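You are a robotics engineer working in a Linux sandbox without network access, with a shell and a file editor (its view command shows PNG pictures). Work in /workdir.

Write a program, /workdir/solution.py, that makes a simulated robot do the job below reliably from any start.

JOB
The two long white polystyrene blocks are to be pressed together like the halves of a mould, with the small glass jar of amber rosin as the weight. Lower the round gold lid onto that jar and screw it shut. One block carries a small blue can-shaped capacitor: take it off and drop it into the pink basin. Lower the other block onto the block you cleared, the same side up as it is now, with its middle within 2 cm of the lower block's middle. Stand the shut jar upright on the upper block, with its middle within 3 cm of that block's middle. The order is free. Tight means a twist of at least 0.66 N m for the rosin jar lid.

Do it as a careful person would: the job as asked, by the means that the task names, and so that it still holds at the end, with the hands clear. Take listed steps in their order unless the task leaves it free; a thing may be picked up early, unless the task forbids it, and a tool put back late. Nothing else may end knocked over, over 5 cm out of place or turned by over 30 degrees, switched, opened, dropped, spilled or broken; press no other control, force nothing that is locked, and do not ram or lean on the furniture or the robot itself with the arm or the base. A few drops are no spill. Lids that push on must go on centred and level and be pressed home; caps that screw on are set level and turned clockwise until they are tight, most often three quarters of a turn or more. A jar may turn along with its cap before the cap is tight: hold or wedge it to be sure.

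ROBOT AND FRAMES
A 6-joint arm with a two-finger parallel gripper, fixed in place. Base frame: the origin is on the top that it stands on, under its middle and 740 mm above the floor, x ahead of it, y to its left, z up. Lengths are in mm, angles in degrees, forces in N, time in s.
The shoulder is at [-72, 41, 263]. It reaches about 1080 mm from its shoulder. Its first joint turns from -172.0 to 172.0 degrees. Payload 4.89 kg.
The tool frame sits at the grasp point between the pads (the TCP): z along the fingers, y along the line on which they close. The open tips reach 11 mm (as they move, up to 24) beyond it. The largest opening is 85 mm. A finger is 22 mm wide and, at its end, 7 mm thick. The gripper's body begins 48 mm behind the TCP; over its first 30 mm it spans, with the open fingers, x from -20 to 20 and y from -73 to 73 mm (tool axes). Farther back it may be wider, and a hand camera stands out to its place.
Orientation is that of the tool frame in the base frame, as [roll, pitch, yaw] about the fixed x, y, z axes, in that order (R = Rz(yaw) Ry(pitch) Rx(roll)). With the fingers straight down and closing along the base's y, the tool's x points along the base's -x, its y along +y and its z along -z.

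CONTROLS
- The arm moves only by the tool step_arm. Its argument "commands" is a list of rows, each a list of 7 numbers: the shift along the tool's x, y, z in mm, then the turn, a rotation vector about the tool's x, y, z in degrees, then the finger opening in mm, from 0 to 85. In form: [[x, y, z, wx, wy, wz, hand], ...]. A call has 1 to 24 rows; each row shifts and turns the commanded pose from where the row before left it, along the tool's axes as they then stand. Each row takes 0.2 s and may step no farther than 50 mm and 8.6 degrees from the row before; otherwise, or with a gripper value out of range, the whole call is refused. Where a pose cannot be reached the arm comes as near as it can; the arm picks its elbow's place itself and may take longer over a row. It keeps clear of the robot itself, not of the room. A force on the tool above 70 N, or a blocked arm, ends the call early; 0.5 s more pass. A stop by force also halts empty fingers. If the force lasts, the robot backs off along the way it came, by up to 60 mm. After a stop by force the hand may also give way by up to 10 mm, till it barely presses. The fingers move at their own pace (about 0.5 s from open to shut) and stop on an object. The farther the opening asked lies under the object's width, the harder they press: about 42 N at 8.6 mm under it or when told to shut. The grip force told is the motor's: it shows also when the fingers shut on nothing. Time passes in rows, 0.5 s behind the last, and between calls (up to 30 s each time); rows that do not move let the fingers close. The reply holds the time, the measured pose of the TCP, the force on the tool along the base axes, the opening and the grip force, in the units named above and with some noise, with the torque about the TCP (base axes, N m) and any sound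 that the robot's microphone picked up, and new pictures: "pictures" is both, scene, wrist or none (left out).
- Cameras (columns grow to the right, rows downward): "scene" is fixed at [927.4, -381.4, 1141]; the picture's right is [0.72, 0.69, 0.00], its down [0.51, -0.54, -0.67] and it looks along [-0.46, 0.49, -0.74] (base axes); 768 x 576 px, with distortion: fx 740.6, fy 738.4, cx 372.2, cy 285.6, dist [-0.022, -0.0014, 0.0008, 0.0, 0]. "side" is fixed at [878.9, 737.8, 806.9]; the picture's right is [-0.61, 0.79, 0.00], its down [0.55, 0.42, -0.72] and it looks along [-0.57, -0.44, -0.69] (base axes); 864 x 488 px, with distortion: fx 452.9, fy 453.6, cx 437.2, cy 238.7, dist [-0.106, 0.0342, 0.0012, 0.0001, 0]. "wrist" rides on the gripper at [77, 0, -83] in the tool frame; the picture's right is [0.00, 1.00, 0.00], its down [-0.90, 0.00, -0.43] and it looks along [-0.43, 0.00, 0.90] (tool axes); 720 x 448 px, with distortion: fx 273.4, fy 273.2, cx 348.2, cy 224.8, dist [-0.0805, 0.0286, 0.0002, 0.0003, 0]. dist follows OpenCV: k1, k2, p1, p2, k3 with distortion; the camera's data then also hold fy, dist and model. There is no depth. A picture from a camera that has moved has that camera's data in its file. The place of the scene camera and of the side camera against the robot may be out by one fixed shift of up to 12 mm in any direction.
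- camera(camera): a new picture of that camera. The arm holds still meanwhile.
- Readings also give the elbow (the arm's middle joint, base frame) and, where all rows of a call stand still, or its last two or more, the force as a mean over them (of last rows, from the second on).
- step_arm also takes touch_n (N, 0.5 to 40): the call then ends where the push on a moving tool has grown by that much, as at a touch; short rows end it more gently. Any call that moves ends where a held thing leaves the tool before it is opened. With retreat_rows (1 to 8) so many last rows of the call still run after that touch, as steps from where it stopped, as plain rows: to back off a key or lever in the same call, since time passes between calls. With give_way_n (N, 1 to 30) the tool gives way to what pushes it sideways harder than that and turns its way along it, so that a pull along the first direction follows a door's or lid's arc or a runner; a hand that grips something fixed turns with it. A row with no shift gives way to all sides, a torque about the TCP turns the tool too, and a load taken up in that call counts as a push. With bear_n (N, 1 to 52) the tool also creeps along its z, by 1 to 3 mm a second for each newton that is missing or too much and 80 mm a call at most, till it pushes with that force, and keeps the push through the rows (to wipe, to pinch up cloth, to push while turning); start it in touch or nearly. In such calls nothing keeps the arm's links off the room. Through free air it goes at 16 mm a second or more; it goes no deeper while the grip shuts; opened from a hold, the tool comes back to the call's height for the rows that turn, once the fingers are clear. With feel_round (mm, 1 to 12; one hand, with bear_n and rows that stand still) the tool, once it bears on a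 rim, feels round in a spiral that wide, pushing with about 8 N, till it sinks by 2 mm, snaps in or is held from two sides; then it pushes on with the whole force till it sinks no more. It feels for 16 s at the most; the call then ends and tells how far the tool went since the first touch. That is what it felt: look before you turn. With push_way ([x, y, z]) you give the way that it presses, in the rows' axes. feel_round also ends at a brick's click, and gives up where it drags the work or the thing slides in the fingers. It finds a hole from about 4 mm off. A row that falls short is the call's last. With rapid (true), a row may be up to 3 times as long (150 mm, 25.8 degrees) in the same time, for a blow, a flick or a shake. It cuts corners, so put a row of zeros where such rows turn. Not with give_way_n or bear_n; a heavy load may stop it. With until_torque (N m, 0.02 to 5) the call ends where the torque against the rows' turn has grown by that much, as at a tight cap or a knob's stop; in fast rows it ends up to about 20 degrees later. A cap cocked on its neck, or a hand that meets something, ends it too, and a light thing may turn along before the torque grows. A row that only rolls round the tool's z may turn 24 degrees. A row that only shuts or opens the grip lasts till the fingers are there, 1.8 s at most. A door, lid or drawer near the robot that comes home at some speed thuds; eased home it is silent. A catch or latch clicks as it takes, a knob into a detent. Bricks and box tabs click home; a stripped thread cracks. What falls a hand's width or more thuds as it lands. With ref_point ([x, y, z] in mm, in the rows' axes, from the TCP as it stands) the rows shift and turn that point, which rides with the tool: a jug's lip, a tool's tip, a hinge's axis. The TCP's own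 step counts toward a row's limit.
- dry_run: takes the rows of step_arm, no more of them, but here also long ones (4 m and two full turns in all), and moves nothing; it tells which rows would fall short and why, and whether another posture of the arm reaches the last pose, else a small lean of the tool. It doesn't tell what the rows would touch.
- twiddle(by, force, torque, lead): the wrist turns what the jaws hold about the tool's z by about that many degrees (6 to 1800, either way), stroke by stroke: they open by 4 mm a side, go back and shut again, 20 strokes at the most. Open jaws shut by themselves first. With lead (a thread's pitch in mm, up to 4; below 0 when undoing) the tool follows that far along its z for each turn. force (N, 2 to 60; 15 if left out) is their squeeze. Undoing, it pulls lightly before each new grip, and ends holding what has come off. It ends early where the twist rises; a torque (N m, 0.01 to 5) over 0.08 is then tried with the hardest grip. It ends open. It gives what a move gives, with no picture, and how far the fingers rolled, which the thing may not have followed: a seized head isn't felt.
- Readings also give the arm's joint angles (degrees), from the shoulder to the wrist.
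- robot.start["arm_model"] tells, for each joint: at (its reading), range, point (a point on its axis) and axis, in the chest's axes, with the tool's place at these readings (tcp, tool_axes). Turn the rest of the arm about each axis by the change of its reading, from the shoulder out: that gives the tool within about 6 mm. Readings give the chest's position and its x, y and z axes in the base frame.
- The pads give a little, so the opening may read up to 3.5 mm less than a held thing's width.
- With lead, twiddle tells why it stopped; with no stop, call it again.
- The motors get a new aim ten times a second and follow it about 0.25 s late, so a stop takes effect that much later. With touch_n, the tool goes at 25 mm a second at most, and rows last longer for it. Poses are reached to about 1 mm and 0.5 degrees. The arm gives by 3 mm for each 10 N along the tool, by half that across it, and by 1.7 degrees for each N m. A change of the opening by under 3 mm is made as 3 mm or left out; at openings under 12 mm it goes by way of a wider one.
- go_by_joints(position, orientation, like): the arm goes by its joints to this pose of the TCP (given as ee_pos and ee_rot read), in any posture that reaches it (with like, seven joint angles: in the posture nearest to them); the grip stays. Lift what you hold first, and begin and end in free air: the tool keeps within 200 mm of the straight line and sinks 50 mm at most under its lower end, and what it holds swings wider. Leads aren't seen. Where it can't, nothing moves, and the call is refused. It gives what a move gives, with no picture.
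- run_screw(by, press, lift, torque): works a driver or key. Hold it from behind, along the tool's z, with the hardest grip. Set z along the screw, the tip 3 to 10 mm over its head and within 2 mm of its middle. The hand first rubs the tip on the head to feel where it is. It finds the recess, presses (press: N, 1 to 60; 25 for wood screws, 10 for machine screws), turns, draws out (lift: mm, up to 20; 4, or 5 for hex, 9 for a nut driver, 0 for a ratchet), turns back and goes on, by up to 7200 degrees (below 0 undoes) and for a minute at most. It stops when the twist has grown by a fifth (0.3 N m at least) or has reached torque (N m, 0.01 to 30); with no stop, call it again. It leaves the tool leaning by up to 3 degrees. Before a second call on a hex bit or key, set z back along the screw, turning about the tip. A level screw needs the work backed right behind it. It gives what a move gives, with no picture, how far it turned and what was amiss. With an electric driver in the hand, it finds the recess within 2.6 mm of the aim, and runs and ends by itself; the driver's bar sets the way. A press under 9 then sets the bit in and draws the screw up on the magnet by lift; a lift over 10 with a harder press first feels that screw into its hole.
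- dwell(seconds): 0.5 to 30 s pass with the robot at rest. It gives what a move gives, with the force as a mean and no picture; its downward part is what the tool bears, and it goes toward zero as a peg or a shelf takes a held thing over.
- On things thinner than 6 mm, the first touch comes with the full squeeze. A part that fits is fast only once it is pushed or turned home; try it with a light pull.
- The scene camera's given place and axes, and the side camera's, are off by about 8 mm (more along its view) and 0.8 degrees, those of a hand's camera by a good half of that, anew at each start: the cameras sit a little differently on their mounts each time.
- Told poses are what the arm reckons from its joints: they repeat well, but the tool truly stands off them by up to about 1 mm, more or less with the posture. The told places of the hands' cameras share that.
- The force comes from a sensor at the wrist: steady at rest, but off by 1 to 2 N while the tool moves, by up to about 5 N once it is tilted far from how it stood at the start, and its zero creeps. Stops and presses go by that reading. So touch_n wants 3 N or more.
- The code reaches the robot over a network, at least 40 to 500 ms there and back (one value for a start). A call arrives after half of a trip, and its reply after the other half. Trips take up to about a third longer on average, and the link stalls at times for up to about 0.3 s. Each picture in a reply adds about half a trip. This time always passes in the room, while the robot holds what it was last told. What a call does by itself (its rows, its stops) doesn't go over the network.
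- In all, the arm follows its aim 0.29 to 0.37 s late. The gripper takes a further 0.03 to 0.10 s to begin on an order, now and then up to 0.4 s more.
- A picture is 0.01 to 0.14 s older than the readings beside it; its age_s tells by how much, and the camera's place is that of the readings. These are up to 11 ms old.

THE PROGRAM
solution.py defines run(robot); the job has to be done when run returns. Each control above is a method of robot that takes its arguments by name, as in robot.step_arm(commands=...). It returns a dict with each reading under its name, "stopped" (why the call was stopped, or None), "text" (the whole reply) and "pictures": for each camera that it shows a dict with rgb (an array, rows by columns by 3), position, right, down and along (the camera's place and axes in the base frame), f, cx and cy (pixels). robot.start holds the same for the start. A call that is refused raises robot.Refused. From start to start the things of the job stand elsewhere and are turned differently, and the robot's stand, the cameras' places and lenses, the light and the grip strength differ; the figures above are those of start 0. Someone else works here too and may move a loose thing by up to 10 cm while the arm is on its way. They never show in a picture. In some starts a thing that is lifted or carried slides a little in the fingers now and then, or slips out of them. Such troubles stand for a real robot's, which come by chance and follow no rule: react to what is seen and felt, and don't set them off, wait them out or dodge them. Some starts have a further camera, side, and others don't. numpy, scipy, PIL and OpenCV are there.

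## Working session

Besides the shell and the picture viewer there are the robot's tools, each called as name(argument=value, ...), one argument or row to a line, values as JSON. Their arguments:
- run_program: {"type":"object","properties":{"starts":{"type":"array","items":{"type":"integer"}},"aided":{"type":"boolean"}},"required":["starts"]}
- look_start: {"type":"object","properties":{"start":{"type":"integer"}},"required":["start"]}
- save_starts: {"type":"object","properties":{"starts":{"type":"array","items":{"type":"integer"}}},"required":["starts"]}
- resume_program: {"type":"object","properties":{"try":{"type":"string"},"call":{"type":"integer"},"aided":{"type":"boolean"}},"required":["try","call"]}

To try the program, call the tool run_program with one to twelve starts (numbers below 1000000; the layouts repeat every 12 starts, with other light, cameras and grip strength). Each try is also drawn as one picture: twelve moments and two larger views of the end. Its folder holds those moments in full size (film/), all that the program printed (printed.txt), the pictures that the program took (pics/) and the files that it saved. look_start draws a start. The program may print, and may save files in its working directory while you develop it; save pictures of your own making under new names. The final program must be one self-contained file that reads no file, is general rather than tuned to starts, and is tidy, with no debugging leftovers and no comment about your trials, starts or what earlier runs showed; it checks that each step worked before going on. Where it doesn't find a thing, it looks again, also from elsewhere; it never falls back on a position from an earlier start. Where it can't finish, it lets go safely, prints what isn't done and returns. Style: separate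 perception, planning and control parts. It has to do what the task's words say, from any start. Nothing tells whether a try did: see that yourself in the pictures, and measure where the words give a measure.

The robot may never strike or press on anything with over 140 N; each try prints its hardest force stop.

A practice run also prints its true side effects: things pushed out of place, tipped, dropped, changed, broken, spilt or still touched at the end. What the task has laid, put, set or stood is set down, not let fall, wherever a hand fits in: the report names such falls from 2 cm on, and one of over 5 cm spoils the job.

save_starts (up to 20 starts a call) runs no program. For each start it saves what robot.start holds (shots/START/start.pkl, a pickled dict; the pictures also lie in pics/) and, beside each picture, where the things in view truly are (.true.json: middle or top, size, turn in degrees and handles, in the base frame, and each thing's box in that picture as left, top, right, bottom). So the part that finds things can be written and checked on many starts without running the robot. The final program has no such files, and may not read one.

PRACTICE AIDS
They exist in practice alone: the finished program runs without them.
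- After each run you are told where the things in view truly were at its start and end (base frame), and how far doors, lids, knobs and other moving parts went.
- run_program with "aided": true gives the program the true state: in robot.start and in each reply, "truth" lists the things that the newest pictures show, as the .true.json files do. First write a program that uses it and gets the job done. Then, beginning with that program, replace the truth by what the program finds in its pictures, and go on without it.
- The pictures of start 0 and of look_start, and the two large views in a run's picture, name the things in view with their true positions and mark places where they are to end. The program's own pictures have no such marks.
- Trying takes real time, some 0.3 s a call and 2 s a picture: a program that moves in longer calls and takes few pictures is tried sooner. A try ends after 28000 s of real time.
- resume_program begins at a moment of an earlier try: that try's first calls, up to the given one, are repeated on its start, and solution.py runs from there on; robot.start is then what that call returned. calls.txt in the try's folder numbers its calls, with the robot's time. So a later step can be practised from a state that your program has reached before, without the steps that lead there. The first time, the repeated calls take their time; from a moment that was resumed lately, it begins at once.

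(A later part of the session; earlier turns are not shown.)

run_program(
  starts=[212,213,214,215,216,217,218,219,220,221,222,223],
)

```text
start 212: the program ran to its end; ended at 248 s after 140 calls; force stops 0; side effects: none; picture: runs/048_start212/film.png
truly, at the start (base frame, mm): rosin jar middle [563.0, 404.0, 21.0], turned -124.0 degrees; dead capacitor middle [368.0, 368.0, 108.0], turned -135.0 degrees; scrap basin middle [392.0, -24.0, 52.0], turned -135.0 degrees; polystyrene packing block middle [269.0, 301.0, 45.0], turned -135.0 degrees; polystyrene packing block middle [368.0, 368.0, 45.0], turned -135.0 degrees; black wire offcut middle [491.0, -11.0, 63.0]; sound jack plug middle [605.0, -95.0, 40.0], turned -147.0 degrees; keyboard receiver plug middle [624.0, -86.0, 36.0], turned -147.0 degrees; touch screen usb plug middle [637.0, -65.0, 34.0], turned -147.0 degrees; hub usb plug middle [618.0, -76.0, 28.0], turned -147.0 degrees; screen power plug middle [597.0, -104.0, 28.0], turned -147.0 degrees; screen plug middle [663.0, -48.0, 30.0], turned -147.0 degrees; touch screen cable middle [559.0, 23.0, 11.0]; screen cable middle [550.0, 38.0, 7.0]; flat box of solder wire middle [632.0, -62.0, 9.0], turned -154.0 degrees; hub cable middle [497.0, 50.0, 7.0]
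truly, at the end (base frame, mm): rosin jar middle [368.0, 366.0, 200.0], turned 119.0 degrees; dead capacitor middle [361.0, -41.0, 22.0], turned 107.0 degrees; scrap basin middle [392.0, -24.0, 52.0], turned -135.0 degrees; polystyrene packing block middle [368.0, 367.0, 135.0], turned -136.0 degrees; polystyrene packing block middle [368.0, 368.0, 45.0], turned -135.0 degrees; rosin jar lid middle [368.0, 366.0, 219.0], turned 110.0 degrees; memory stick middle [483.0, 250.0, 35.0], turned -135.0 degrees; usb hub middle [463.0, 230.0, 9.0], turned -135.0 degrees
truly, parts that move: up arrow key slides from 0 (shut) to 1 (open) mm: -0 at the start, -0 to -0 on the way, -0 at the end; slash key slides from 0 (shut) to 1 (open) mm: -0 at the start, -0 to -0 on the way, -0 at the end; close bracket key slides from 0 (shut) to 1 (open) mm: -0 at the start, -0 to -0 on the way, -0 at the end; enter key slides from 0 (shut) to 1 (open) mm: -0 at the start, -0 to -0 on the way, -0 at the end; equals key slides from 0 (shut) to 1 (open) mm: -0 at the start, -0 to -0 on the way, -0 at the end; lamp switch slides from 0 (shut) to 12 (open) mm: 12 at the start, 12 to 12 on the way, 12 at the end; forward arrow key slides from 0 (shut) to 1 (open) mm: -0 at the start, -0 to -0 on the way, -0 at the end; quote key slides from 0 (shut) to 1 (open) mm: -0 at the start, -0 to -0 on the way, -0 at the end
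The job is done.

start 213: the program ran to its end; ended at 217 s after 111 calls; force stops 0; side effects: none; picture: runs/048_start213/film.png
truly, at the start (base frame, mm): rosin jar middle [813.0, 58.0, 21.0], turned 81.0 degrees; dead capacitor middle [570.0, 0.0, 108.0], turned 180.0 degrees; scrap basin middle [310.0, -295.0, 52.0], turned 180.0 degrees; polystyrene packing block middle [424.0, 7.0, 45.0], turned 180.0 degrees; polystyrene packing block middle [570.0, 0.0, 45.0], turned 180.0 degrees; memory stick middle [568.0, -165.0, 35.0], turned 180.0 degrees; usb hub middle [540.0, -165.0, 9.0], turned 180.0 degrees; black wire offcut middle [389.0, -355.0, 63.0]; touch screen middle [617.0, -341.0, 25.0], turned 176.0 degrees; hub cable middle [436.0, -316.0, 7.0]; screen cable middle [466.0, -362.0, 7.0]; touch screen cable middle [462.0, -379.0, 11.0]; old heat sink middle [325.0, -259.0, 13.0], turned 165.0 degrees; scrap circuit board middle [332.0, -317.0, 9.0], turned -155.0 degrees; key strip wire middle [631.0, -451.0, 3.0]; touch screen usb plug middle [454.0, -496.0, 34.0], turned 168.0 degrees
truly, at the end (base frame, mm): rosin jar middle [572.0, -1.0, 200.0], turned -17.0 degrees; dead capacitor middle [277.0, -285.0, 22.0], turned 61.0 degrees; scrap basin middle [310.0, -295.0, 52.0], turned 180.0 degrees; polystyrene packing block middle [571.0, 0.0, 135.0], turned 180.0 degrees; polystyrene packing block middle [570.0, 0.0, 45.0], turned 180.0 degrees; rosin jar lid middle [572.0, -1.0, 219.0], turned 121.0 degrees; memory stick middle [568.0, -165.0, 35.0], turned 180.0 degrees; usb hub middle [540.0, -165.0, 9.0], turned 180.0 degrees
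truly, parts that move: up arrow key slides from 0 (shut) to 1 (open) mm: -0 at the start, -0 to -0 on the way, -0 at the end; slash key slides from 0 (shut) to 1 (open) mm: -0 at the start, -0 to -0 on the way, -0 at the end; close bracket key slides from 0 (shut) to 1 (open) mm: -0 at the start, -0 to -0 on the way, -0 at the end; enter key slides from 0 (shut) to 1 (open) mm: -0 at the start, -0 to -0 on the way, -0 at the end; equals key slides from 0 (shut) to 1 (open) mm: -0 at the start, -0 to -0 on the way, -0 at the end; lamp switch slides from 0 (shut) to 12 (open) mm: 12 at the start, 12 to 12 on the way, 12 at the end; forward arrow key slides from 0 (shut) to 1 (open) mm: -0 at the start, -0 to -0 on the way, -0 at the end; quote key slides from 0 (shut) to 1 (open) mm: -0 at the start, -0 to -0 on the way, -0 at the end
The job is done.

start 214: the program ran to its end; ended at 229 s after 128 calls; force stops 0; side effects: none; picture: runs/048_start214/film.png
truly, at the start (base frame, mm): rosin jar middle [113.0, 644.0, 21.0], turned 175.0 degrees; dead capacitor middle [0.0, 520.0, 108.0], turned -90.0 degrees; scrap basin middle [295.0, 260.0, 52.0], turned -90.0 degrees; polystyrene packing block middle [2.0, 435.0, 45.0], turned -90.0 degrees; polystyrene packing block middle [0.0, 520.0, 45.0], turned -90.0 degrees; memory stick middle [165.0, 518.0, 35.0], turned -90.0 degrees; usb hub middle [165.0, 490.0, 9.0], turned -90.0 degrees; rosin jar lid middle [50.0, 770.0, 5.0], turned -90.0 degrees
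truly, at the end (base frame, mm): rosin jar middle [-1.0, 524.0, 200.0], turned 112.0 degrees; dead capacitor middle [283.0, 229.0, 22.0], turned 152.0 degrees; scrap basin middle [295.0, 260.0, 52.0], turned -90.0 degrees; polystyrene packing block middle [0.0, 524.0, 135.0], turned -91.0 degrees; polystyrene packing block middle [0.0, 522.0, 45.0], turned -90.0 degrees; rosin jar lid middle [-1.0, 524.0, 219.0], turned -161.0 degrees; memory stick middle [165.0, 518.0, 35.0], turned -90.0 degrees; usb hub middle [165.0, 490.0, 9.0], turned -90.0 degrees
truly, parts that move: up arrow key slides from 0 (shut) to 1 (open) mm: -0 at the start, -0 to -0 on the way, -0 at the end; slash key slides from 0 (shut) to 1 (open) mm: -0 at the start, -0 to -0 on the way, -0 at the end; close bracket key slides from 0 (shut) to 1 (open) mm: -0 at the start, -0 to -0 on the way, -0 at the end; enter key slides from 0 (shut) to 1 (open) mm: -0 at the start, -0 to -0 on the way, -0 at the end; equals key slides from 0 (shut) to 1 (open) mm: -0 at the start, -0 to -0 on the way, -0 at the end; lamp switch slides from 0 (shut) to 12 (open) mm: 12 at the start, 12 to 12 on the way, 12 at the end; forward arrow key slides from 0 (shut) to 1 (open) mm: -0 at the start, -0 to -0 on the way, -0 at the end; quote key slides from 0 (shut) to 1 (open) mm: -0 at the start, -0 to -0 on the way, -0 at the end
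The job is done.

start 215: the program ran to its end; ended at 258 s after 121 calls; force stops 0; side effects: none; picture: runs/048_start215/film.png
truly, at the start (base frame, mm): rosin jar middle [791.0, -95.0, 21.0], turned -179.0 degrees; dead capacitor middle [670.0, 0.0, 108.0], turned 180.0 degrees; scrap basin middle [410.0, -295.0, 52.0], turned 180.0 degrees; polystyrene packing block middle [466.0, 27.0, 45.0], turned 180.0 degrees; polystyrene packing block middle [670.0, 0.0, 45.0], turned 180.0 degrees; black wire offcut middle [489.0, -355.0, 63.0]; memory stick middle [668.0, -165.0, 35.0], turned 180.0 degrees; hub cable middle [536.0, -316.0, 7.0]; usb hub middle [640.0, -165.0, 9.0], turned 180.0 degrees; screen cable middle [566.0, -362.0, 7.0]; old heat sink middle [425.0, -259.0, 13.0], turned 165.0 degrees; touch screen cable middle [562.0, -379.0, 11.0]; scrap circuit board middle [432.0, -317.0, 9.0], turned -155.0 degrees; touch screen middle [717.0, -341.0, 25.0], turned 176.0 degrees; sound jack plug middle [510.0, -496.0, 40.0], turned 168.0 degrees; touch screen usb plug middle [554.0, -496.0, 34.0], turned 168.0 degrees
truly, at the end (base frame, mm): rosin jar middle [671.0, 1.0, 200.0], turned 48.0 degrees; dead capacitor middle [376.0, -284.0, 22.0], turned 62.0 degrees; scrap basin middle [410.0, -295.0, 52.0], turned 180.0 degrees; polystyrene packing block middle [671.0, -1.0, 135.0], turned 180.0 degrees; polystyrene packing block middle [670.0, 0.0, 45.0], turned 180.0 degrees; rosin jar lid middle [671.0, 1.0, 219.0], turned 50.0 degrees; memory stick middle [668.0, -165.0, 35.0], turned 180.0 degrees; usb hub middle [640.0, -165.0, 9.0], turned 180.0 degrees
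truly, parts that move: up arrow key slides from 0 (shut) to 1 (open) mm: -0 at the start, -0 to -0 on the way, -0 at the end; slash key slides from 0 (shut) to 1 (open) mm: -0 at the start, -0 to -0 on the way, -0 at the end; close bracket key slides from 0 (shut) to 1 (open) mm: -0 at the start, -0 to -0 on the way, -0 at the end; enter key slides from 0 (shut) to 1 (open) mm: -0 at the start, -0 to -0 on the way, -0 at the end; equals key slides from 0 (shut) to 1 (open) mm: -0 at the start, -0 to -0 on the way, -0 at the end; lamp switch slides from 0 (shut) to 12 (open) mm: 12 at the start, 12 to 12 on the way, 12 at the end; forward arrow key slides from 0 (shut) to 1 (open) mm: -0 at the start, -0 to -0 on the way, -0 at the end; quote key slides from 0 (shut) to 1 (open) mm: -0 at the start, -0 to -0 on the way, -0 at the end
The job is done.

start 216: the program ran to its end; ended at 320 s after 139 calls; force stops 0; side effects: none; picture: runs/048_start216/film.png
truly, at the start (base frame, mm): rosin jar middle [448.0, 497.0, 21.0], turned -136.0 degrees; dead capacitor middle [403.0, 403.0, 108.0], turned -135.0 degrees; scrap basin middle [428.0, 11.0, 52.0], turned -135.0 degrees; polystyrene packing block middle [242.0, 265.0, 45.0], turned -135.0 degrees; polystyrene packing block middle [403.0, 403.0, 45.0], turned -135.0 degrees; black wire offcut middle [526.0, 24.0, 63.0]; sound jack plug middle [641.0, -60.0, 40.0], turned -147.0 degrees; keyboard receiver plug middle [659.0, -50.0, 36.0], turned -147.0 degrees; touch screen usb plug middle [672.0, -29.0, 34.0], turned -147.0 degrees; hub usb plug middle [653.0, -41.0, 28.0], turned -147.0 degrees; screen plug middle [698.0, -12.0, 30.0], turned -147.0 degrees; screen power plug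 middle [633.0, -69.0, 28.0], turned -147.0 degrees; touch screen cable middle [594.0, 59.0, 11.0]; screen cable middle [585.0, 74.0, 7.0]; flat box of solder wire middle [667.0, -27.0, 9.0], turned -154.0 degrees; hub cable middle [532.0, 85.0, 7.0]
truly, at the end (base frame, mm): rosin jar middle [402.0, 402.0, 200.0], turned 179.0 degrees; dead capacitor middle [398.0, -5.0, 22.0], turned 106.0 degrees; scrap basin middle [428.0, 11.0, 52.0], turned -135.0 degrees; polystyrene packing block middle [403.0, 404.0, 135.0], turned -135.0 degrees; polystyrene packing block middle [403.0, 403.0, 45.0], turned -135.0 degrees; rosin jar lid middle [402.0, 402.0, 219.0], turned -171.0 degrees; memory stick middle [518.0, 285.0, 35.0], turned -135.0 degrees; usb hub middle [498.0, 265.0, 9.0], turned -135.0 degrees
truly, parts that move: enter key slides from 0 (shut) to 1 (open) mm: -0 at the start, -0 to -0 on the way, -0 at the end; forward arrow key slides from 0 (shut) to 1 (open) mm: -0 at the start, -0 to -0 on the way, -0 at the end; mute key slides from 0 (shut) to 1 (open) mm: -0 at the start, -0 to -0 on the way, -0 at the end; zero key slides from 0 (shut) to 1 (open) mm: -0 at the start, -0 to -0 on the way, -0 at the end; del key slides from 0 (shut) to 1 (open) mm: -0 at the start, -0 to -0 on the way, -0 at the end; copy key slides from 0 (shut) to 1 (open) mm: -0 at the start, -0 to -0 on the way, -0 at the end; dot key slides from 0 (shut) to 1 (open) mm: -0 at the start, -0 to -0 on the way, -0 at the end; letter l key slides from 0 (shut) to 1 (open) mm: -0 at the start, -0 to -0 on the way, -0 at the end
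The job is done.

start 217: the program ran to its end; ended at 242 s after 138 calls; force stops 0; side effects: none; picture: runs/048_start217/film.png
truly, at the start (base frame, mm): rosin jar middle [197.0, 737.0, 21.0], turned 1.0 degrees; dead capacitor middle [0.0, 670.0, 108.0], turned -90.0 degrees; scrap basin middle [295.0, 410.0, 52.0], turned -90.0 degrees; polystyrene packing block middle [0.0, 410.0, 45.0], turned -90.0 degrees; polystyrene packing block middle [0.0, 670.0, 45.0], turned -90.0 degrees; gooseneck lamp middle [490.0, 330.0, 99.0], turned -90.0 degrees; lamp switch middle [445.0, 255.0, 33.0], slid to 12.0 (shut 0.0, open 12.0); black wire offcut middle [355.0, 489.0, 63.0]; sound jack plug middle [496.0, 510.0, 40.0], turned -102.0 degrees; screen power plug middle [496.0, 498.0, 28.0], turned -102.0 degrees; scrap circuit board middle [317.0, 432.0, 9.0], turned -65.0 degrees; keyboard receiver plug middle [502.0, 530.0, 36.0], turned -102.0 degrees; hub usb plug middle [491.0, 533.0, 28.0], turned -102.0 degrees; screen power cable middle [578.0, 463.0, 18.0]; old heat sink middle [259.0, 425.0, 13.0], turned -105.0 degrees; touch screen usb plug middle [496.0, 554.0, 34.0], turned -102.0 degrees
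truly, at the end (base frame, mm): rosin jar middle [0.0, 671.0, 200.0], turned -39.0 degrees; dead capacitor middle [285.0, 378.0, 22.0], turned 148.0 degrees; scrap basin middle [295.0, 410.0, 52.0], turned -90.0 degrees; polystyrene packing block middle [0.0, 671.0, 135.0], turned -90.0 degrees; polystyrene packing block middle [0.0, 670.0, 45.0], turned -90.0 degrees; rosin jar lid middle [0.0, 671.0, 219.0], turned -134.0 degrees; memory stick middle [165.0, 668.0, 35.0], turned -90.0 degrees; usb hub middle [165.0, 640.0, 9.0], turned -90.0 degrees
truly, parts that move: lamp switch slides from 0 (shut) to 12 (open) mm: 12 at the start, 12 to 12 on the way, 12 at the end; enter key slides from 0 (shut) to 1 (open) mm: -0 at the start, -0 to -0 on the way, -0 at the end; up arrow key slides from 0 (shut) to 1 (open) mm: -0 at the start, -0 to -0 on the way, -0 at the end; slash key slides from 0 (shut) to 1 (open) mm: -0 at the start, -0 to -0 on the way, -0 at the end; close bracket key slides from 0 (shut) to 1 (open) mm: -0 at the start, -0 to -0 on the way, -0 at the end; equals key slides from 0 (shut) to 1 (open) mm: -0 at the start, -0 to -0 on the way, -0 at the end; copy key slides from 0 (shut) to 1 (open) mm: -0 at the start, -0 to -0 on the way, -0 at the end; mute key slides from 0 (shut) to 1 (open) mm: -0 at the start, -0 to -0 on the way, -0 at the end
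The job is done.

start 218: the program ran to its end; ended at 258 s after 142 calls; force stops 0; side effects: none; picture: runs/048_start218/film.png
truly, at the start (base frame, mm): rosin jar middle [960.0, 105.0, 21.0], turned -90.0 degrees; dead capacitor middle [770.0, 0.0, 108.0], turned 180.0 degrees; scrap basin middle [510.0, -295.0, 52.0], turned 180.0 degrees; polystyrene packing block middle [419.0, 35.0, 45.0], turned -180.0 degrees; polystyrene packing block middle [770.0, 0.0, 45.0], turned -180.0 degrees
truly, at the end (base frame, mm): rosin jar middle [772.0, -1.0, 200.0], turned 136.0 degrees; dead capacitor middle [478.0, -284.0, 22.0], turned 62.0 degrees; scrap basin middle [510.0, -295.0, 52.0], turned 180.0 degrees; polystyrene packing block middle [771.0, 0.0, 135.0], turned 179.0 degrees; polystyrene packing block middle [770.0, 0.0, 45.0], turned 180.0 degrees; rosin jar lid middle [772.0, -1.0, 219.0], turned 158.0 degrees; memory stick middle [768.0, -165.0, 35.0], turned 180.0 degrees; usb hub middle [740.0, -165.0, 9.0], turned 180.0 degrees
truly, parts that move: enter key slides from 0 (shut) to 1 (open) mm: -0 at the start, -0 to -0 on the way, -0 at the end; up arrow key slides from 0 (shut) to 1 (open) mm: -0 at the start, -0 to -0 on the way, -0 at the end; slash key slides from 0 (shut) to 1 (open) mm: -0 at the start, -0 to -0 on the way, -0 at the end; close bracket key slides from 0 (shut) to 1 (open) mm: -0 at the start, -0 to -0 on the way, -0 at the end; equals key slides from 0 (shut) to 1 (open) mm: -0 at the start, -0 to -0 on the way, -0 at the end; lamp switch slides from 0 (shut) to 12 (open) mm: 12 at the start, 12 to 12 on the way, 12 at the end; forward arrow key slides from 0 (shut) to 1 (open) mm: -0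 at the start, -0 to -0 on the way, -0 at the end; quote key slides from 0 (shut) to 1 (open) mm: -0 at the start, -0 to -0 on the way, -0 at the end
The job is done.

start 219: the program ran to its end; ended at 206 s after 119 calls; force stops 0; side effects: none; picture: runs/048_start219/film.png
truly, at the start (base frame, mm): rosin jar middle [421.0, 481.0, 21.0], turned -50.0 degrees; dead capacitor middle [368.0, 368.0, 108.0], turned -135.0 degrees; scrap basin middle [392.0, -24.0, 52.0], turned -135.0 degrees; polystyrene packing block middle [263.0, 287.0, 45.0], turned -135.0 degrees; polystyrene packing block middle [368.0, 368.0, 45.0], turned -135.0 degrees; black wire offcut middle [491.0, -11.0, 63.0]; sound jack plug middle [605.0, -95.0, 40.0], turned -147.0 degrees; touch screen cable middle [559.0, 23.0, 11.0]; keyboard receiver plug middle [624.0, -86.0, 36.0], turned -147.0 degrees; hub cable middle [497.0, 50.0, 7.0]; screen cable middle [550.0, 38.0, 7.0]; touch screen usb plug middle [637.0, -65.0, 34.0], turned -147.0 degrees; screen power plug middle [597.0, -104.0, 28.0], turned -147.0 degrees; hub usb plug middle [618.0, -76.0, 28.0], turned -147.0 degrees; scrap circuit board middle [424.0, -24.0, 9.0], turned -110.0 degrees; screen plug middle [663.0, -48.0, 30.0], turned -147.0 degrees
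truly, at the end (base frame, mm): rosin jar middle [367.0, 366.0, 200.0], turned 144.0 degrees; dead capacitor middle [361.0, -41.0, 22.0], turned 102.0 degrees; scrap basin middle [392.0, -24.0, 52.0], turned -135.0 degrees; polystyrene packing block middle [367.0, 367.0, 135.0], turned -135.0 degrees; polystyrene packing block middle [368.0, 368.0, 45.0], turned -135.0 degrees; rosin jar lid middle [367.0, 366.0, 219.0], turned 68.0 degrees; memory stick middle [483.0, 250.0, 35.0], turned -135.0 degrees; usb hub middle [463.0, 230.0, 9.0], turned -135.0 degrees
truly, parts that move: up arrow key slides from 0 (shut) to 1 (open) mm: -0 at the start, -0 to -0 on the way, -0 at the end; slash key slides from 0 (shut) to 1 (open) mm: -0 at the start, -0 to -0 on the way, -0 at the end; close bracket key slides from 0 (shut) to 1 (open) mm: -0 at the start, -0 to -0 on the way, -0 at the end; enter key slides from 0 (shut) to 1 (open) mm: -0 at the start, -0 to -0 on the way, -0 at the end; equals key slides from 0 (shut) to 1 (open) mm: -0 at the start, -0 to -0 on the way, -0 at the end; lamp switch slides from 0 (shut) to 12 (open) mm: 12 at the start, 12 to 12 on the way, 12 at the end; forward arrow key slides from 0 (shut) to 1 (open) mm: -0 at the start, -0 to -0 on the way, -0 at the end; quote key slides from 0 (shut) to 1 (open) mm: -0 at the start, -0 to -0 on the way, -0 at the end
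The job is done.

start 220: the program ran to its end; ended at 178 s after 102 calls; force stops 0; side effects: none; picture: runs/048_start220/film.png
truly, at the start (base frame, mm): rosin jar middle [469.0, 533.0, 21.0], turned -53.0 degrees; dead capacitor middle [368.0, 368.0, 108.0], turned -135.0 degrees; scrap basin middle [392.0, -24.0, 52.0], turned -135.0 degrees; polystyrene packing block middle [276.0, 286.0, 45.0], turned -135.0 degrees; polystyrene packing block middle [368.0, 368.0, 45.0], turned -135.0 degrees; memory stick middle [483.0, 250.0, 35.0], turned -135.0 degrees; usb hub middle [463.0, 230.0, 9.0], turned -135.0 degrees
truly, at the end (base frame, mm): rosin jar middle [368.0, 370.0, 200.0], turned -95.0 degrees; dead capacitor middle [362.0, -38.0, 22.0], turned 107.0 degrees; scrap basin middle [392.0, -24.0, 52.0], turned -135.0 degrees; polystyrene packing block middle [369.0, 369.0, 135.0], turned -136.0 degrees; polystyrene packing block middle [368.0, 368.0, 45.0], turned -135.0 degrees; rosin jar lid middle [368.0, 370.0, 219.0], turned -168.0 degrees; memory stick middle [483.0, 250.0, 35.0], turned -135.0 degrees; usb hub middle [463.0, 230.0, 9.0], turned -135.0 degrees
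truly, parts that move: up arrow key slides from 0 (shut) to 1 (open) mm: -0 at the start, -0 to -0 on the way, -0 at the end; slash key slides from 0 (shut) to 1 (open) mm: -0 at the start, -0 to -0 on the way, -0 at the end; lamp switch slides from 0 (shut) to 12 (open) mm: 12 at the start, 12 to 12 on the way, 12 at the end; enter key slides from 0 (shut) to 1 (open) mm: -0 at the start, -0 to -0 on the way, -0 at the end; open bracket key slides from 0 (shut) to 1 (open) mm: -0 at the start, -0 to -0 on the way, -0 at the end; del key slides from 0 (shut) to 1 (open) mm: -0 at the start, -0 to -0 on the way, -0 at the end; minus key slides from 0 (shut) to 1 (open) mm: -0 at the start, -0 to -0 on the way, -0 at the end; letter p key slides from 0 (shut) to 1 (open) mm: -0 at the start, -0 to -0 on the way, -0 at the end
The job is done.

start 221: the program ran to its end; ended at 190 s after 99 calls; force stops 0; side effects: none; picture: runs/048_start221/film.png
truly, at the start (base frame, mm): rosin jar middle [786.0, 93.0, 21.0], turned 1.0 degrees; dead capacitor middle [670.0, 0.0, 108.0], turned 180.0 degrees; scrap basin middle [410.0, -295.0, 52.0], turned 180.0 degrees; polystyrene packing block middle [460.0, 4.0, 45.0], turned -180.0 degrees; polystyrene packing block middle [670.0, 0.0, 45.0], turned -180.0 degrees; old heat sink middle [425.0, -259.0, 13.0], turned 165.0 degrees; black wire offcut middle [489.0, -355.0, 63.0]; memory stick middle [668.0, -165.0, 35.0], turned 180.0 degrees; sponge middle [240.0, -165.0, 16.0]; scrap circuit board middle [432.0, -317.0, 9.0], turned -155.0 degrees; usb hub middle [640.0, -165.0, 9.0], turned 180.0 degrees; hub cable middle [536.0, -316.0, 7.0]
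truly, at the end (base frame, mm): rosin jar middle [671.0, 0.0, 200.0], turned 96.0 degrees; dead capacitor middle [376.0, -285.0, 22.0], turned 61.0 degrees; scrap basin middle [410.0, -295.0, 52.0], turned 180.0 degrees; polystyrene packing block middle [671.0, 0.0, 135.0], turned 180.0 degrees; polystyrene packing block middle [670.0, 0.0, 45.0], turned -180.0 degrees; rosin jar lid middle [671.0, 0.0, 219.0], turned -76.0 degrees; memory stick middle [668.0, -165.0, 35.0], turned 180.0 degrees; usb hub middle [640.0, -165.0, 9.0], turned 180.0 degrees
truly, parts that move: enter key slides from 0 (shut) to 1 (open) mm: -0 at the start, -0 to -0 on the way, -0 at the end; up arrow key slides from 0 (shut) to 1 (open) mm: -0 at the start, -0 to -0 on the way, -0 at the end; slash key slides from 0 (shut) to 1 (open) mm: -0 at the start, -0 to -0 on the way, -0 at the end; close bracket key slides from 0 (shut) to 1 (open) mm: -0 at the start, -0 to -0 on the way, -0 at the end; equals key slides from 0 (shut) to 1 (open) mm: -0 at the start, -0 to -0 on the way, -0 at the end; lamp switch slides from 0 (shut) to 12 (open) mm: 12 at the start, 12 to 12 on the way, 12 at the end; forward arrow key slides from 0 (shut) to 1 (open) mm: -0 at the start, -0 to -0 on the way, -0 at the end; quote key slides from 0 (shut) to 1 (open) mm: -0 at the start, -0 to -0 on the way, -0 at the end
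The job is done.

start 222: the program ran to its end; ended at 236 s after 139 calls; force stops 0; side effects: none; picture: runs/048_start222/film.png
truly, at the start (base frame, mm): rosin jar middle [459.0, 583.0, 21.0], turned -142.0 degrees; dead capacitor middle [403.0, 403.0, 108.0], turned -135.0 degrees; scrap basin middle [428.0, 11.0, 52.0], turned -135.0 degrees; polystyrene packing block middle [271.0, 255.0, 45.0], turned -135.0 degrees; polystyrene packing block middle [403.0, 403.0, 45.0], turned -135.0 degrees; memory stick middle [518.0, 285.0, 35.0], turned -135.0 degrees; usb hub middle [498.0, 265.0, 9.0], turned -135.0 degrees
truly, at the end (base frame, mm): rosin jar middle [402.0, 402.0, 200.0], turned 0.0 degrees; dead capacitor middle [395.0, -7.0, 22.0], turned 107.0 degrees; scrap basin middle [428.0, 11.0, 52.0], turned -135.0 degrees; polystyrene packing block middle [402.0, 403.0, 135.0], turned -136.0 degrees; polystyrene packing block middle [403.0, 403.0, 45.0], turned -135.0 degrees; rosin jar lid middle [402.0, 402.0, 219.0], turned 21.0 degrees; memory stick middle [518.0, 285.0, 35.0], turned -135.0 degrees; usb hub middle [498.0, 265.0, 9.0], turned -135.0 degrees
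truly, parts that move: up arrow key slides from 0 (shut) to 1 (open) mm: -0 at the start, -0 to -0 on the way, -0 at the end; close bracket key slides from 0 (shut) to 1 (open) mm: -0 at the start, -0 to -0 on the way, -0 at the end; enter key slides from 0 (shut) to 1 (open) mm: -0 at the start, -0 to -0 on the way, -0 at the end; equals key slides from 0 (shut) to 1 (open) mm: -0 at the start, -0 to -0 on the way, -0 at the end; slash key slides from 0 (shut) to 1 (open) mm: -0 at the start, -0 to -0 on the way, -0 at the end; lamp switch slides from 0 (shut) to 12 (open) mm: 12 at the start, 12 to 12 on the way, 12 at the end; forward arrow key slides from 0 (shut) to 1 (open) mm: -0 at the start, -0 to -0 on the way, -0 at the end; quote key slides from 0 (shut) to 1 (open) mm: -0 at the start, -0 to -0 on the way, -0 at the end
The job is done.

start 223: the program ran to its end; ended at 390 s after 261 calls; force stops 0; side effects: none; picture: runs/048_start223/film.png
truly, at the start (base frame, mm): rosin jar middle [590.0, -715.0, 21.0], turned 136.0 degrees; dead capacitor middle [544.0, -544.0, 108.0], turned 135.0 degrees; scrap basin middle [152.0, -569.0, 52.0], turned 135.0 degrees; polystyrene packing block middle [301.0, -234.0, 45.0], turned 135.0 degrees; polystyrene packing block middle [544.0, -544.0, 45.0], turned 135.0 degrees
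truly, at the end (base frame, mm): rosin jar middle [542.0, -540.0, 200.0], turned -168.0 degrees; dead capacitor middle [137.0, -537.0, 22.0], turned 13.0 degrees; scrap basin middle [152.0, -569.0, 52.0], turned 135.0 degrees; polystyrene packing block middle [544.0, -543.0, 135.0], turned 134.0 degrees; polystyrene packing block middle [545.0, -545.0, 45.0], turned 135.0 degrees; sponge middle [124.0, -357.0, 16.0]; relay board middle [-21.0, -361.0, 10.0], turned 135.0 degrees; lamp switch middle [-64.0, -566.0, 33.0], slid to 12.0 (shut 0.0, open 12.0); spliced wire with shrink sleeve middle [37.0, -281.0, 3.0], turned 149.0 degrees; old heat sink middle [188.0, -554.0, 13.0], turned 120.0 degrees; gooseneck lamp middle [-43.0, -650.0, 99.0], turned 135.0 degrees; black wire offcut middle [165.0, -668.0, 63.0]; scrap circuit board middle [152.0, -600.0, 9.0], turned 160.0 degrees; lithium cell middle [-52.0, -238.0, 9.0], turned -127.0 degrees; lithium cell middle [-92.0, -222.0, 9.0], turned -149.0 degrees; lithium cell middle [-37.0, -178.0, 9.0], turned 147.0 degrees
truly, parts that move: up arrow key slides from 0 (shut) to 1 (open) mm: -0 at the start, -0 to -0 on the way, -0 at the end; slash key slides from 0 (shut) to 1 (open) mm: -0 at the start, -0 to -0 on the way, -0 at the end; close bracket key slides from 0 (shut) to 1 (open) mm: -0 at the start, -0 to -0 on the way, -0 at the end; enter key slides from 0 (shut) to 1 (open) mm: -0 at the start, -0 to -0 on the way, -0 at the end; equals key slides from 0 (shut) to 1 (open) mm: -0 at the start, -0 to -0 on the way, -0 at the end; lamp switch slides from 0 (shut) to 12 (open) mm: 12 at the start, 12 to 12 on the way, 12 at the end; forward arrow key slides from 0 (shut) to 1 (open) mm: -0 at the start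, -0 to -0 on the way, -0 at the end; quote key slides from 0 (shut) to 1 (open) mm: -0 at the start, -0 to -0 on the way, -0 at the end
shut_jar: a move was cut short (stopped in row 8: the held thing left the tool; the commanded pose is now the measured one)
tighten: the lid does not sit level on the jar
tighten: the lid does not sit level on the jar
tighten: the lid does not sit level on the jar
tighten: the lid does not sit level on the jar
tighten: the lid does not sit level on the jar
tighten: the lid does not sit level on the jar
weigh_down: the jar does not stand on the middle of the upper block
weigh_down: the arm did not reach its pose
weigh_down: the arm did not reach its pose
weigh_down: the arm did not reach its pose
weigh_down: the arm did not reach its pose
weigh_down: the arm did not reach its pose
Not done: proving the lid tight; standing the jar on the blocks.
```

View /workdir/runs/048_start223/film.png

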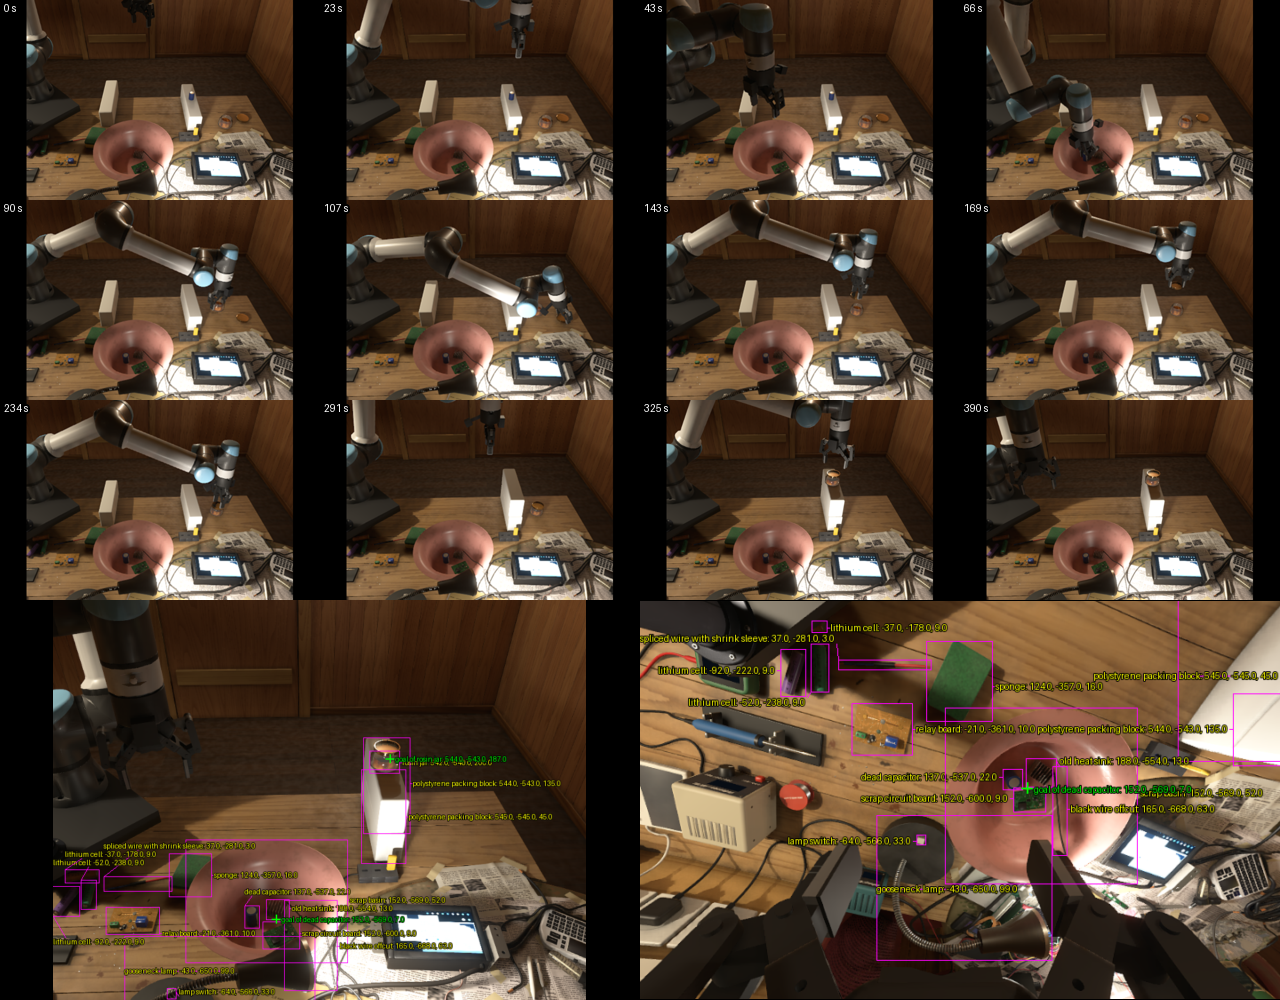

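```bash
cd /workdir && cp solution.py tmp/good_048.py; ls runs/048_start223 runs/048_start223/pics | head -150; cat runs/048_start223/printed.txt; cut -c1-220 runs/048_start223/calls.txt | head -20
```

```text
runs/048_start223:
calls.txt
film
film.png
pics
printed.txt
solution.py

runs/048_start223/pics:
000_scene.json
000_scene.png
000_side.json
000_side.png
000_wrist.json
000_wrist.png
001_wrist.json
001_wrist.png
002_wrist.json
002_wrist.png
003_scene.json
003_scene.png
004_side.json
004_side.png
005_wrist.json
005_wrist.png
008_wrist.json
008_wrist.png
010_wrist.json
010_wrist.png
013_wrist.json
013_wrist.png
015_wrist.json
015_wrist.png
017_wrist.json
017_wrist.png
020_wrist.json
020_wrist.png
022_wrist.json
022_wrist.png
025_wrist.json
025_wrist.png
026_scene.json
026_scene.png
027_side.json
027_side.png
028_wrist.json
028_wrist.png
030_wrist.json
030_wrist.png
033_wrist.json
033_wrist.png
035_wrist.json
035_wrist.png
042_wrist.json
042_wrist.png
052_wrist.json
052_wrist.png
054_wrist.json
054_wrist.png
057_wrist.json
057_wrist.png
073_wrist.json
073_wrist.png
075_wrist.json
075_wrist.png
091_wrist.json
091_wrist.png
104_wrist.json
104_wrist.png
106_wrist.json
106_wrist.png
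108_wrist.json
108_wrist.png
115_wrist.json
115_wrist.png
136_wrist.json
136_wrist.png
138_wrist.json
138_wrist.png
145_wrist.json
145_wrist.png
150_wrist.json
150_wrist.png
156_wrist.json
156_wrist.png
162_wrist.json
162_wrist.png
164_wrist.json
164_wrist.png
167_wrist.json
167_wrist.png
172_wrist.json
172_wrist.png
174_wrist.json
174_wrist.png
176_wrist.json
176_wrist.png
183_wrist.json
183_wrist.png
186_wrist.json
186_wrist.png
192_wrist.json
192_wrist.png
199_wrist.json
199_wrist.png
201_wrist.json
201_wrist.png
203_wrist.json
203_wrist.png
209_wrist.json
209_wrist.png
218_wrist.json
218_wrist.png
220_wrist.json
220_wrist.png
223_wrist.json
223_wrist.png
224_scene.json
224_scene.png
225_side.json
225_side.png
226_wrist.json
226_wrist.png
228_wrist.json
228_wrist.png
230_wrist.json
230_wrist.png
232_wrist.json
232_wrist.png
246_wrist.json
246_wrist.png
259_wrist.json
259_wrist.png
273_wrist.json
273_wrist.png
287_wrist.json
287_wrist.png
shut_jar: a move was cut short (stopped in row 8: the held thing left the tool; the commanded pose is now the measured one)
tighten: the lid does not sit level on the jar
tighten: the lid does not sit level on the jar
tighten: the lid does not sit level on the jar
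tighten: the lid does not sit level on the jar
tighten: the lid does not sit level on the jar
tighten: the lid does not sit level on the jar
weigh_down: the jar does not stand on the middle of the upper block
weigh_down: the arm did not reach its pose
weigh_down: the arm did not reach its pose
weigh_down: the arm did not reach its pose
weigh_down: the arm did not reach its pose
weigh_down: the arm did not reach its pose
Not done: proving the lid tight; standing the jar on the blocks.
1 0.1 s camera
2 0.7 s camera
3 1.6 s camera
4 1.8 s camera
5 1.9 s camera
6 10.6 s step_arm
7 10.7 s camera
8 14.4 s step_arm
9 14.5 s camera
10 18.0 s step_arm
11 18.1 s camera
12 19.6 s step_arm
13 19.7 s camera
14 22.9 s step_arm
15 23.1 s camera
16 26.3 s step_arm
17 26.4 s camera
18 27.8 s step_arm
19 27.9 s camera
20 31.2 s step_arm
```

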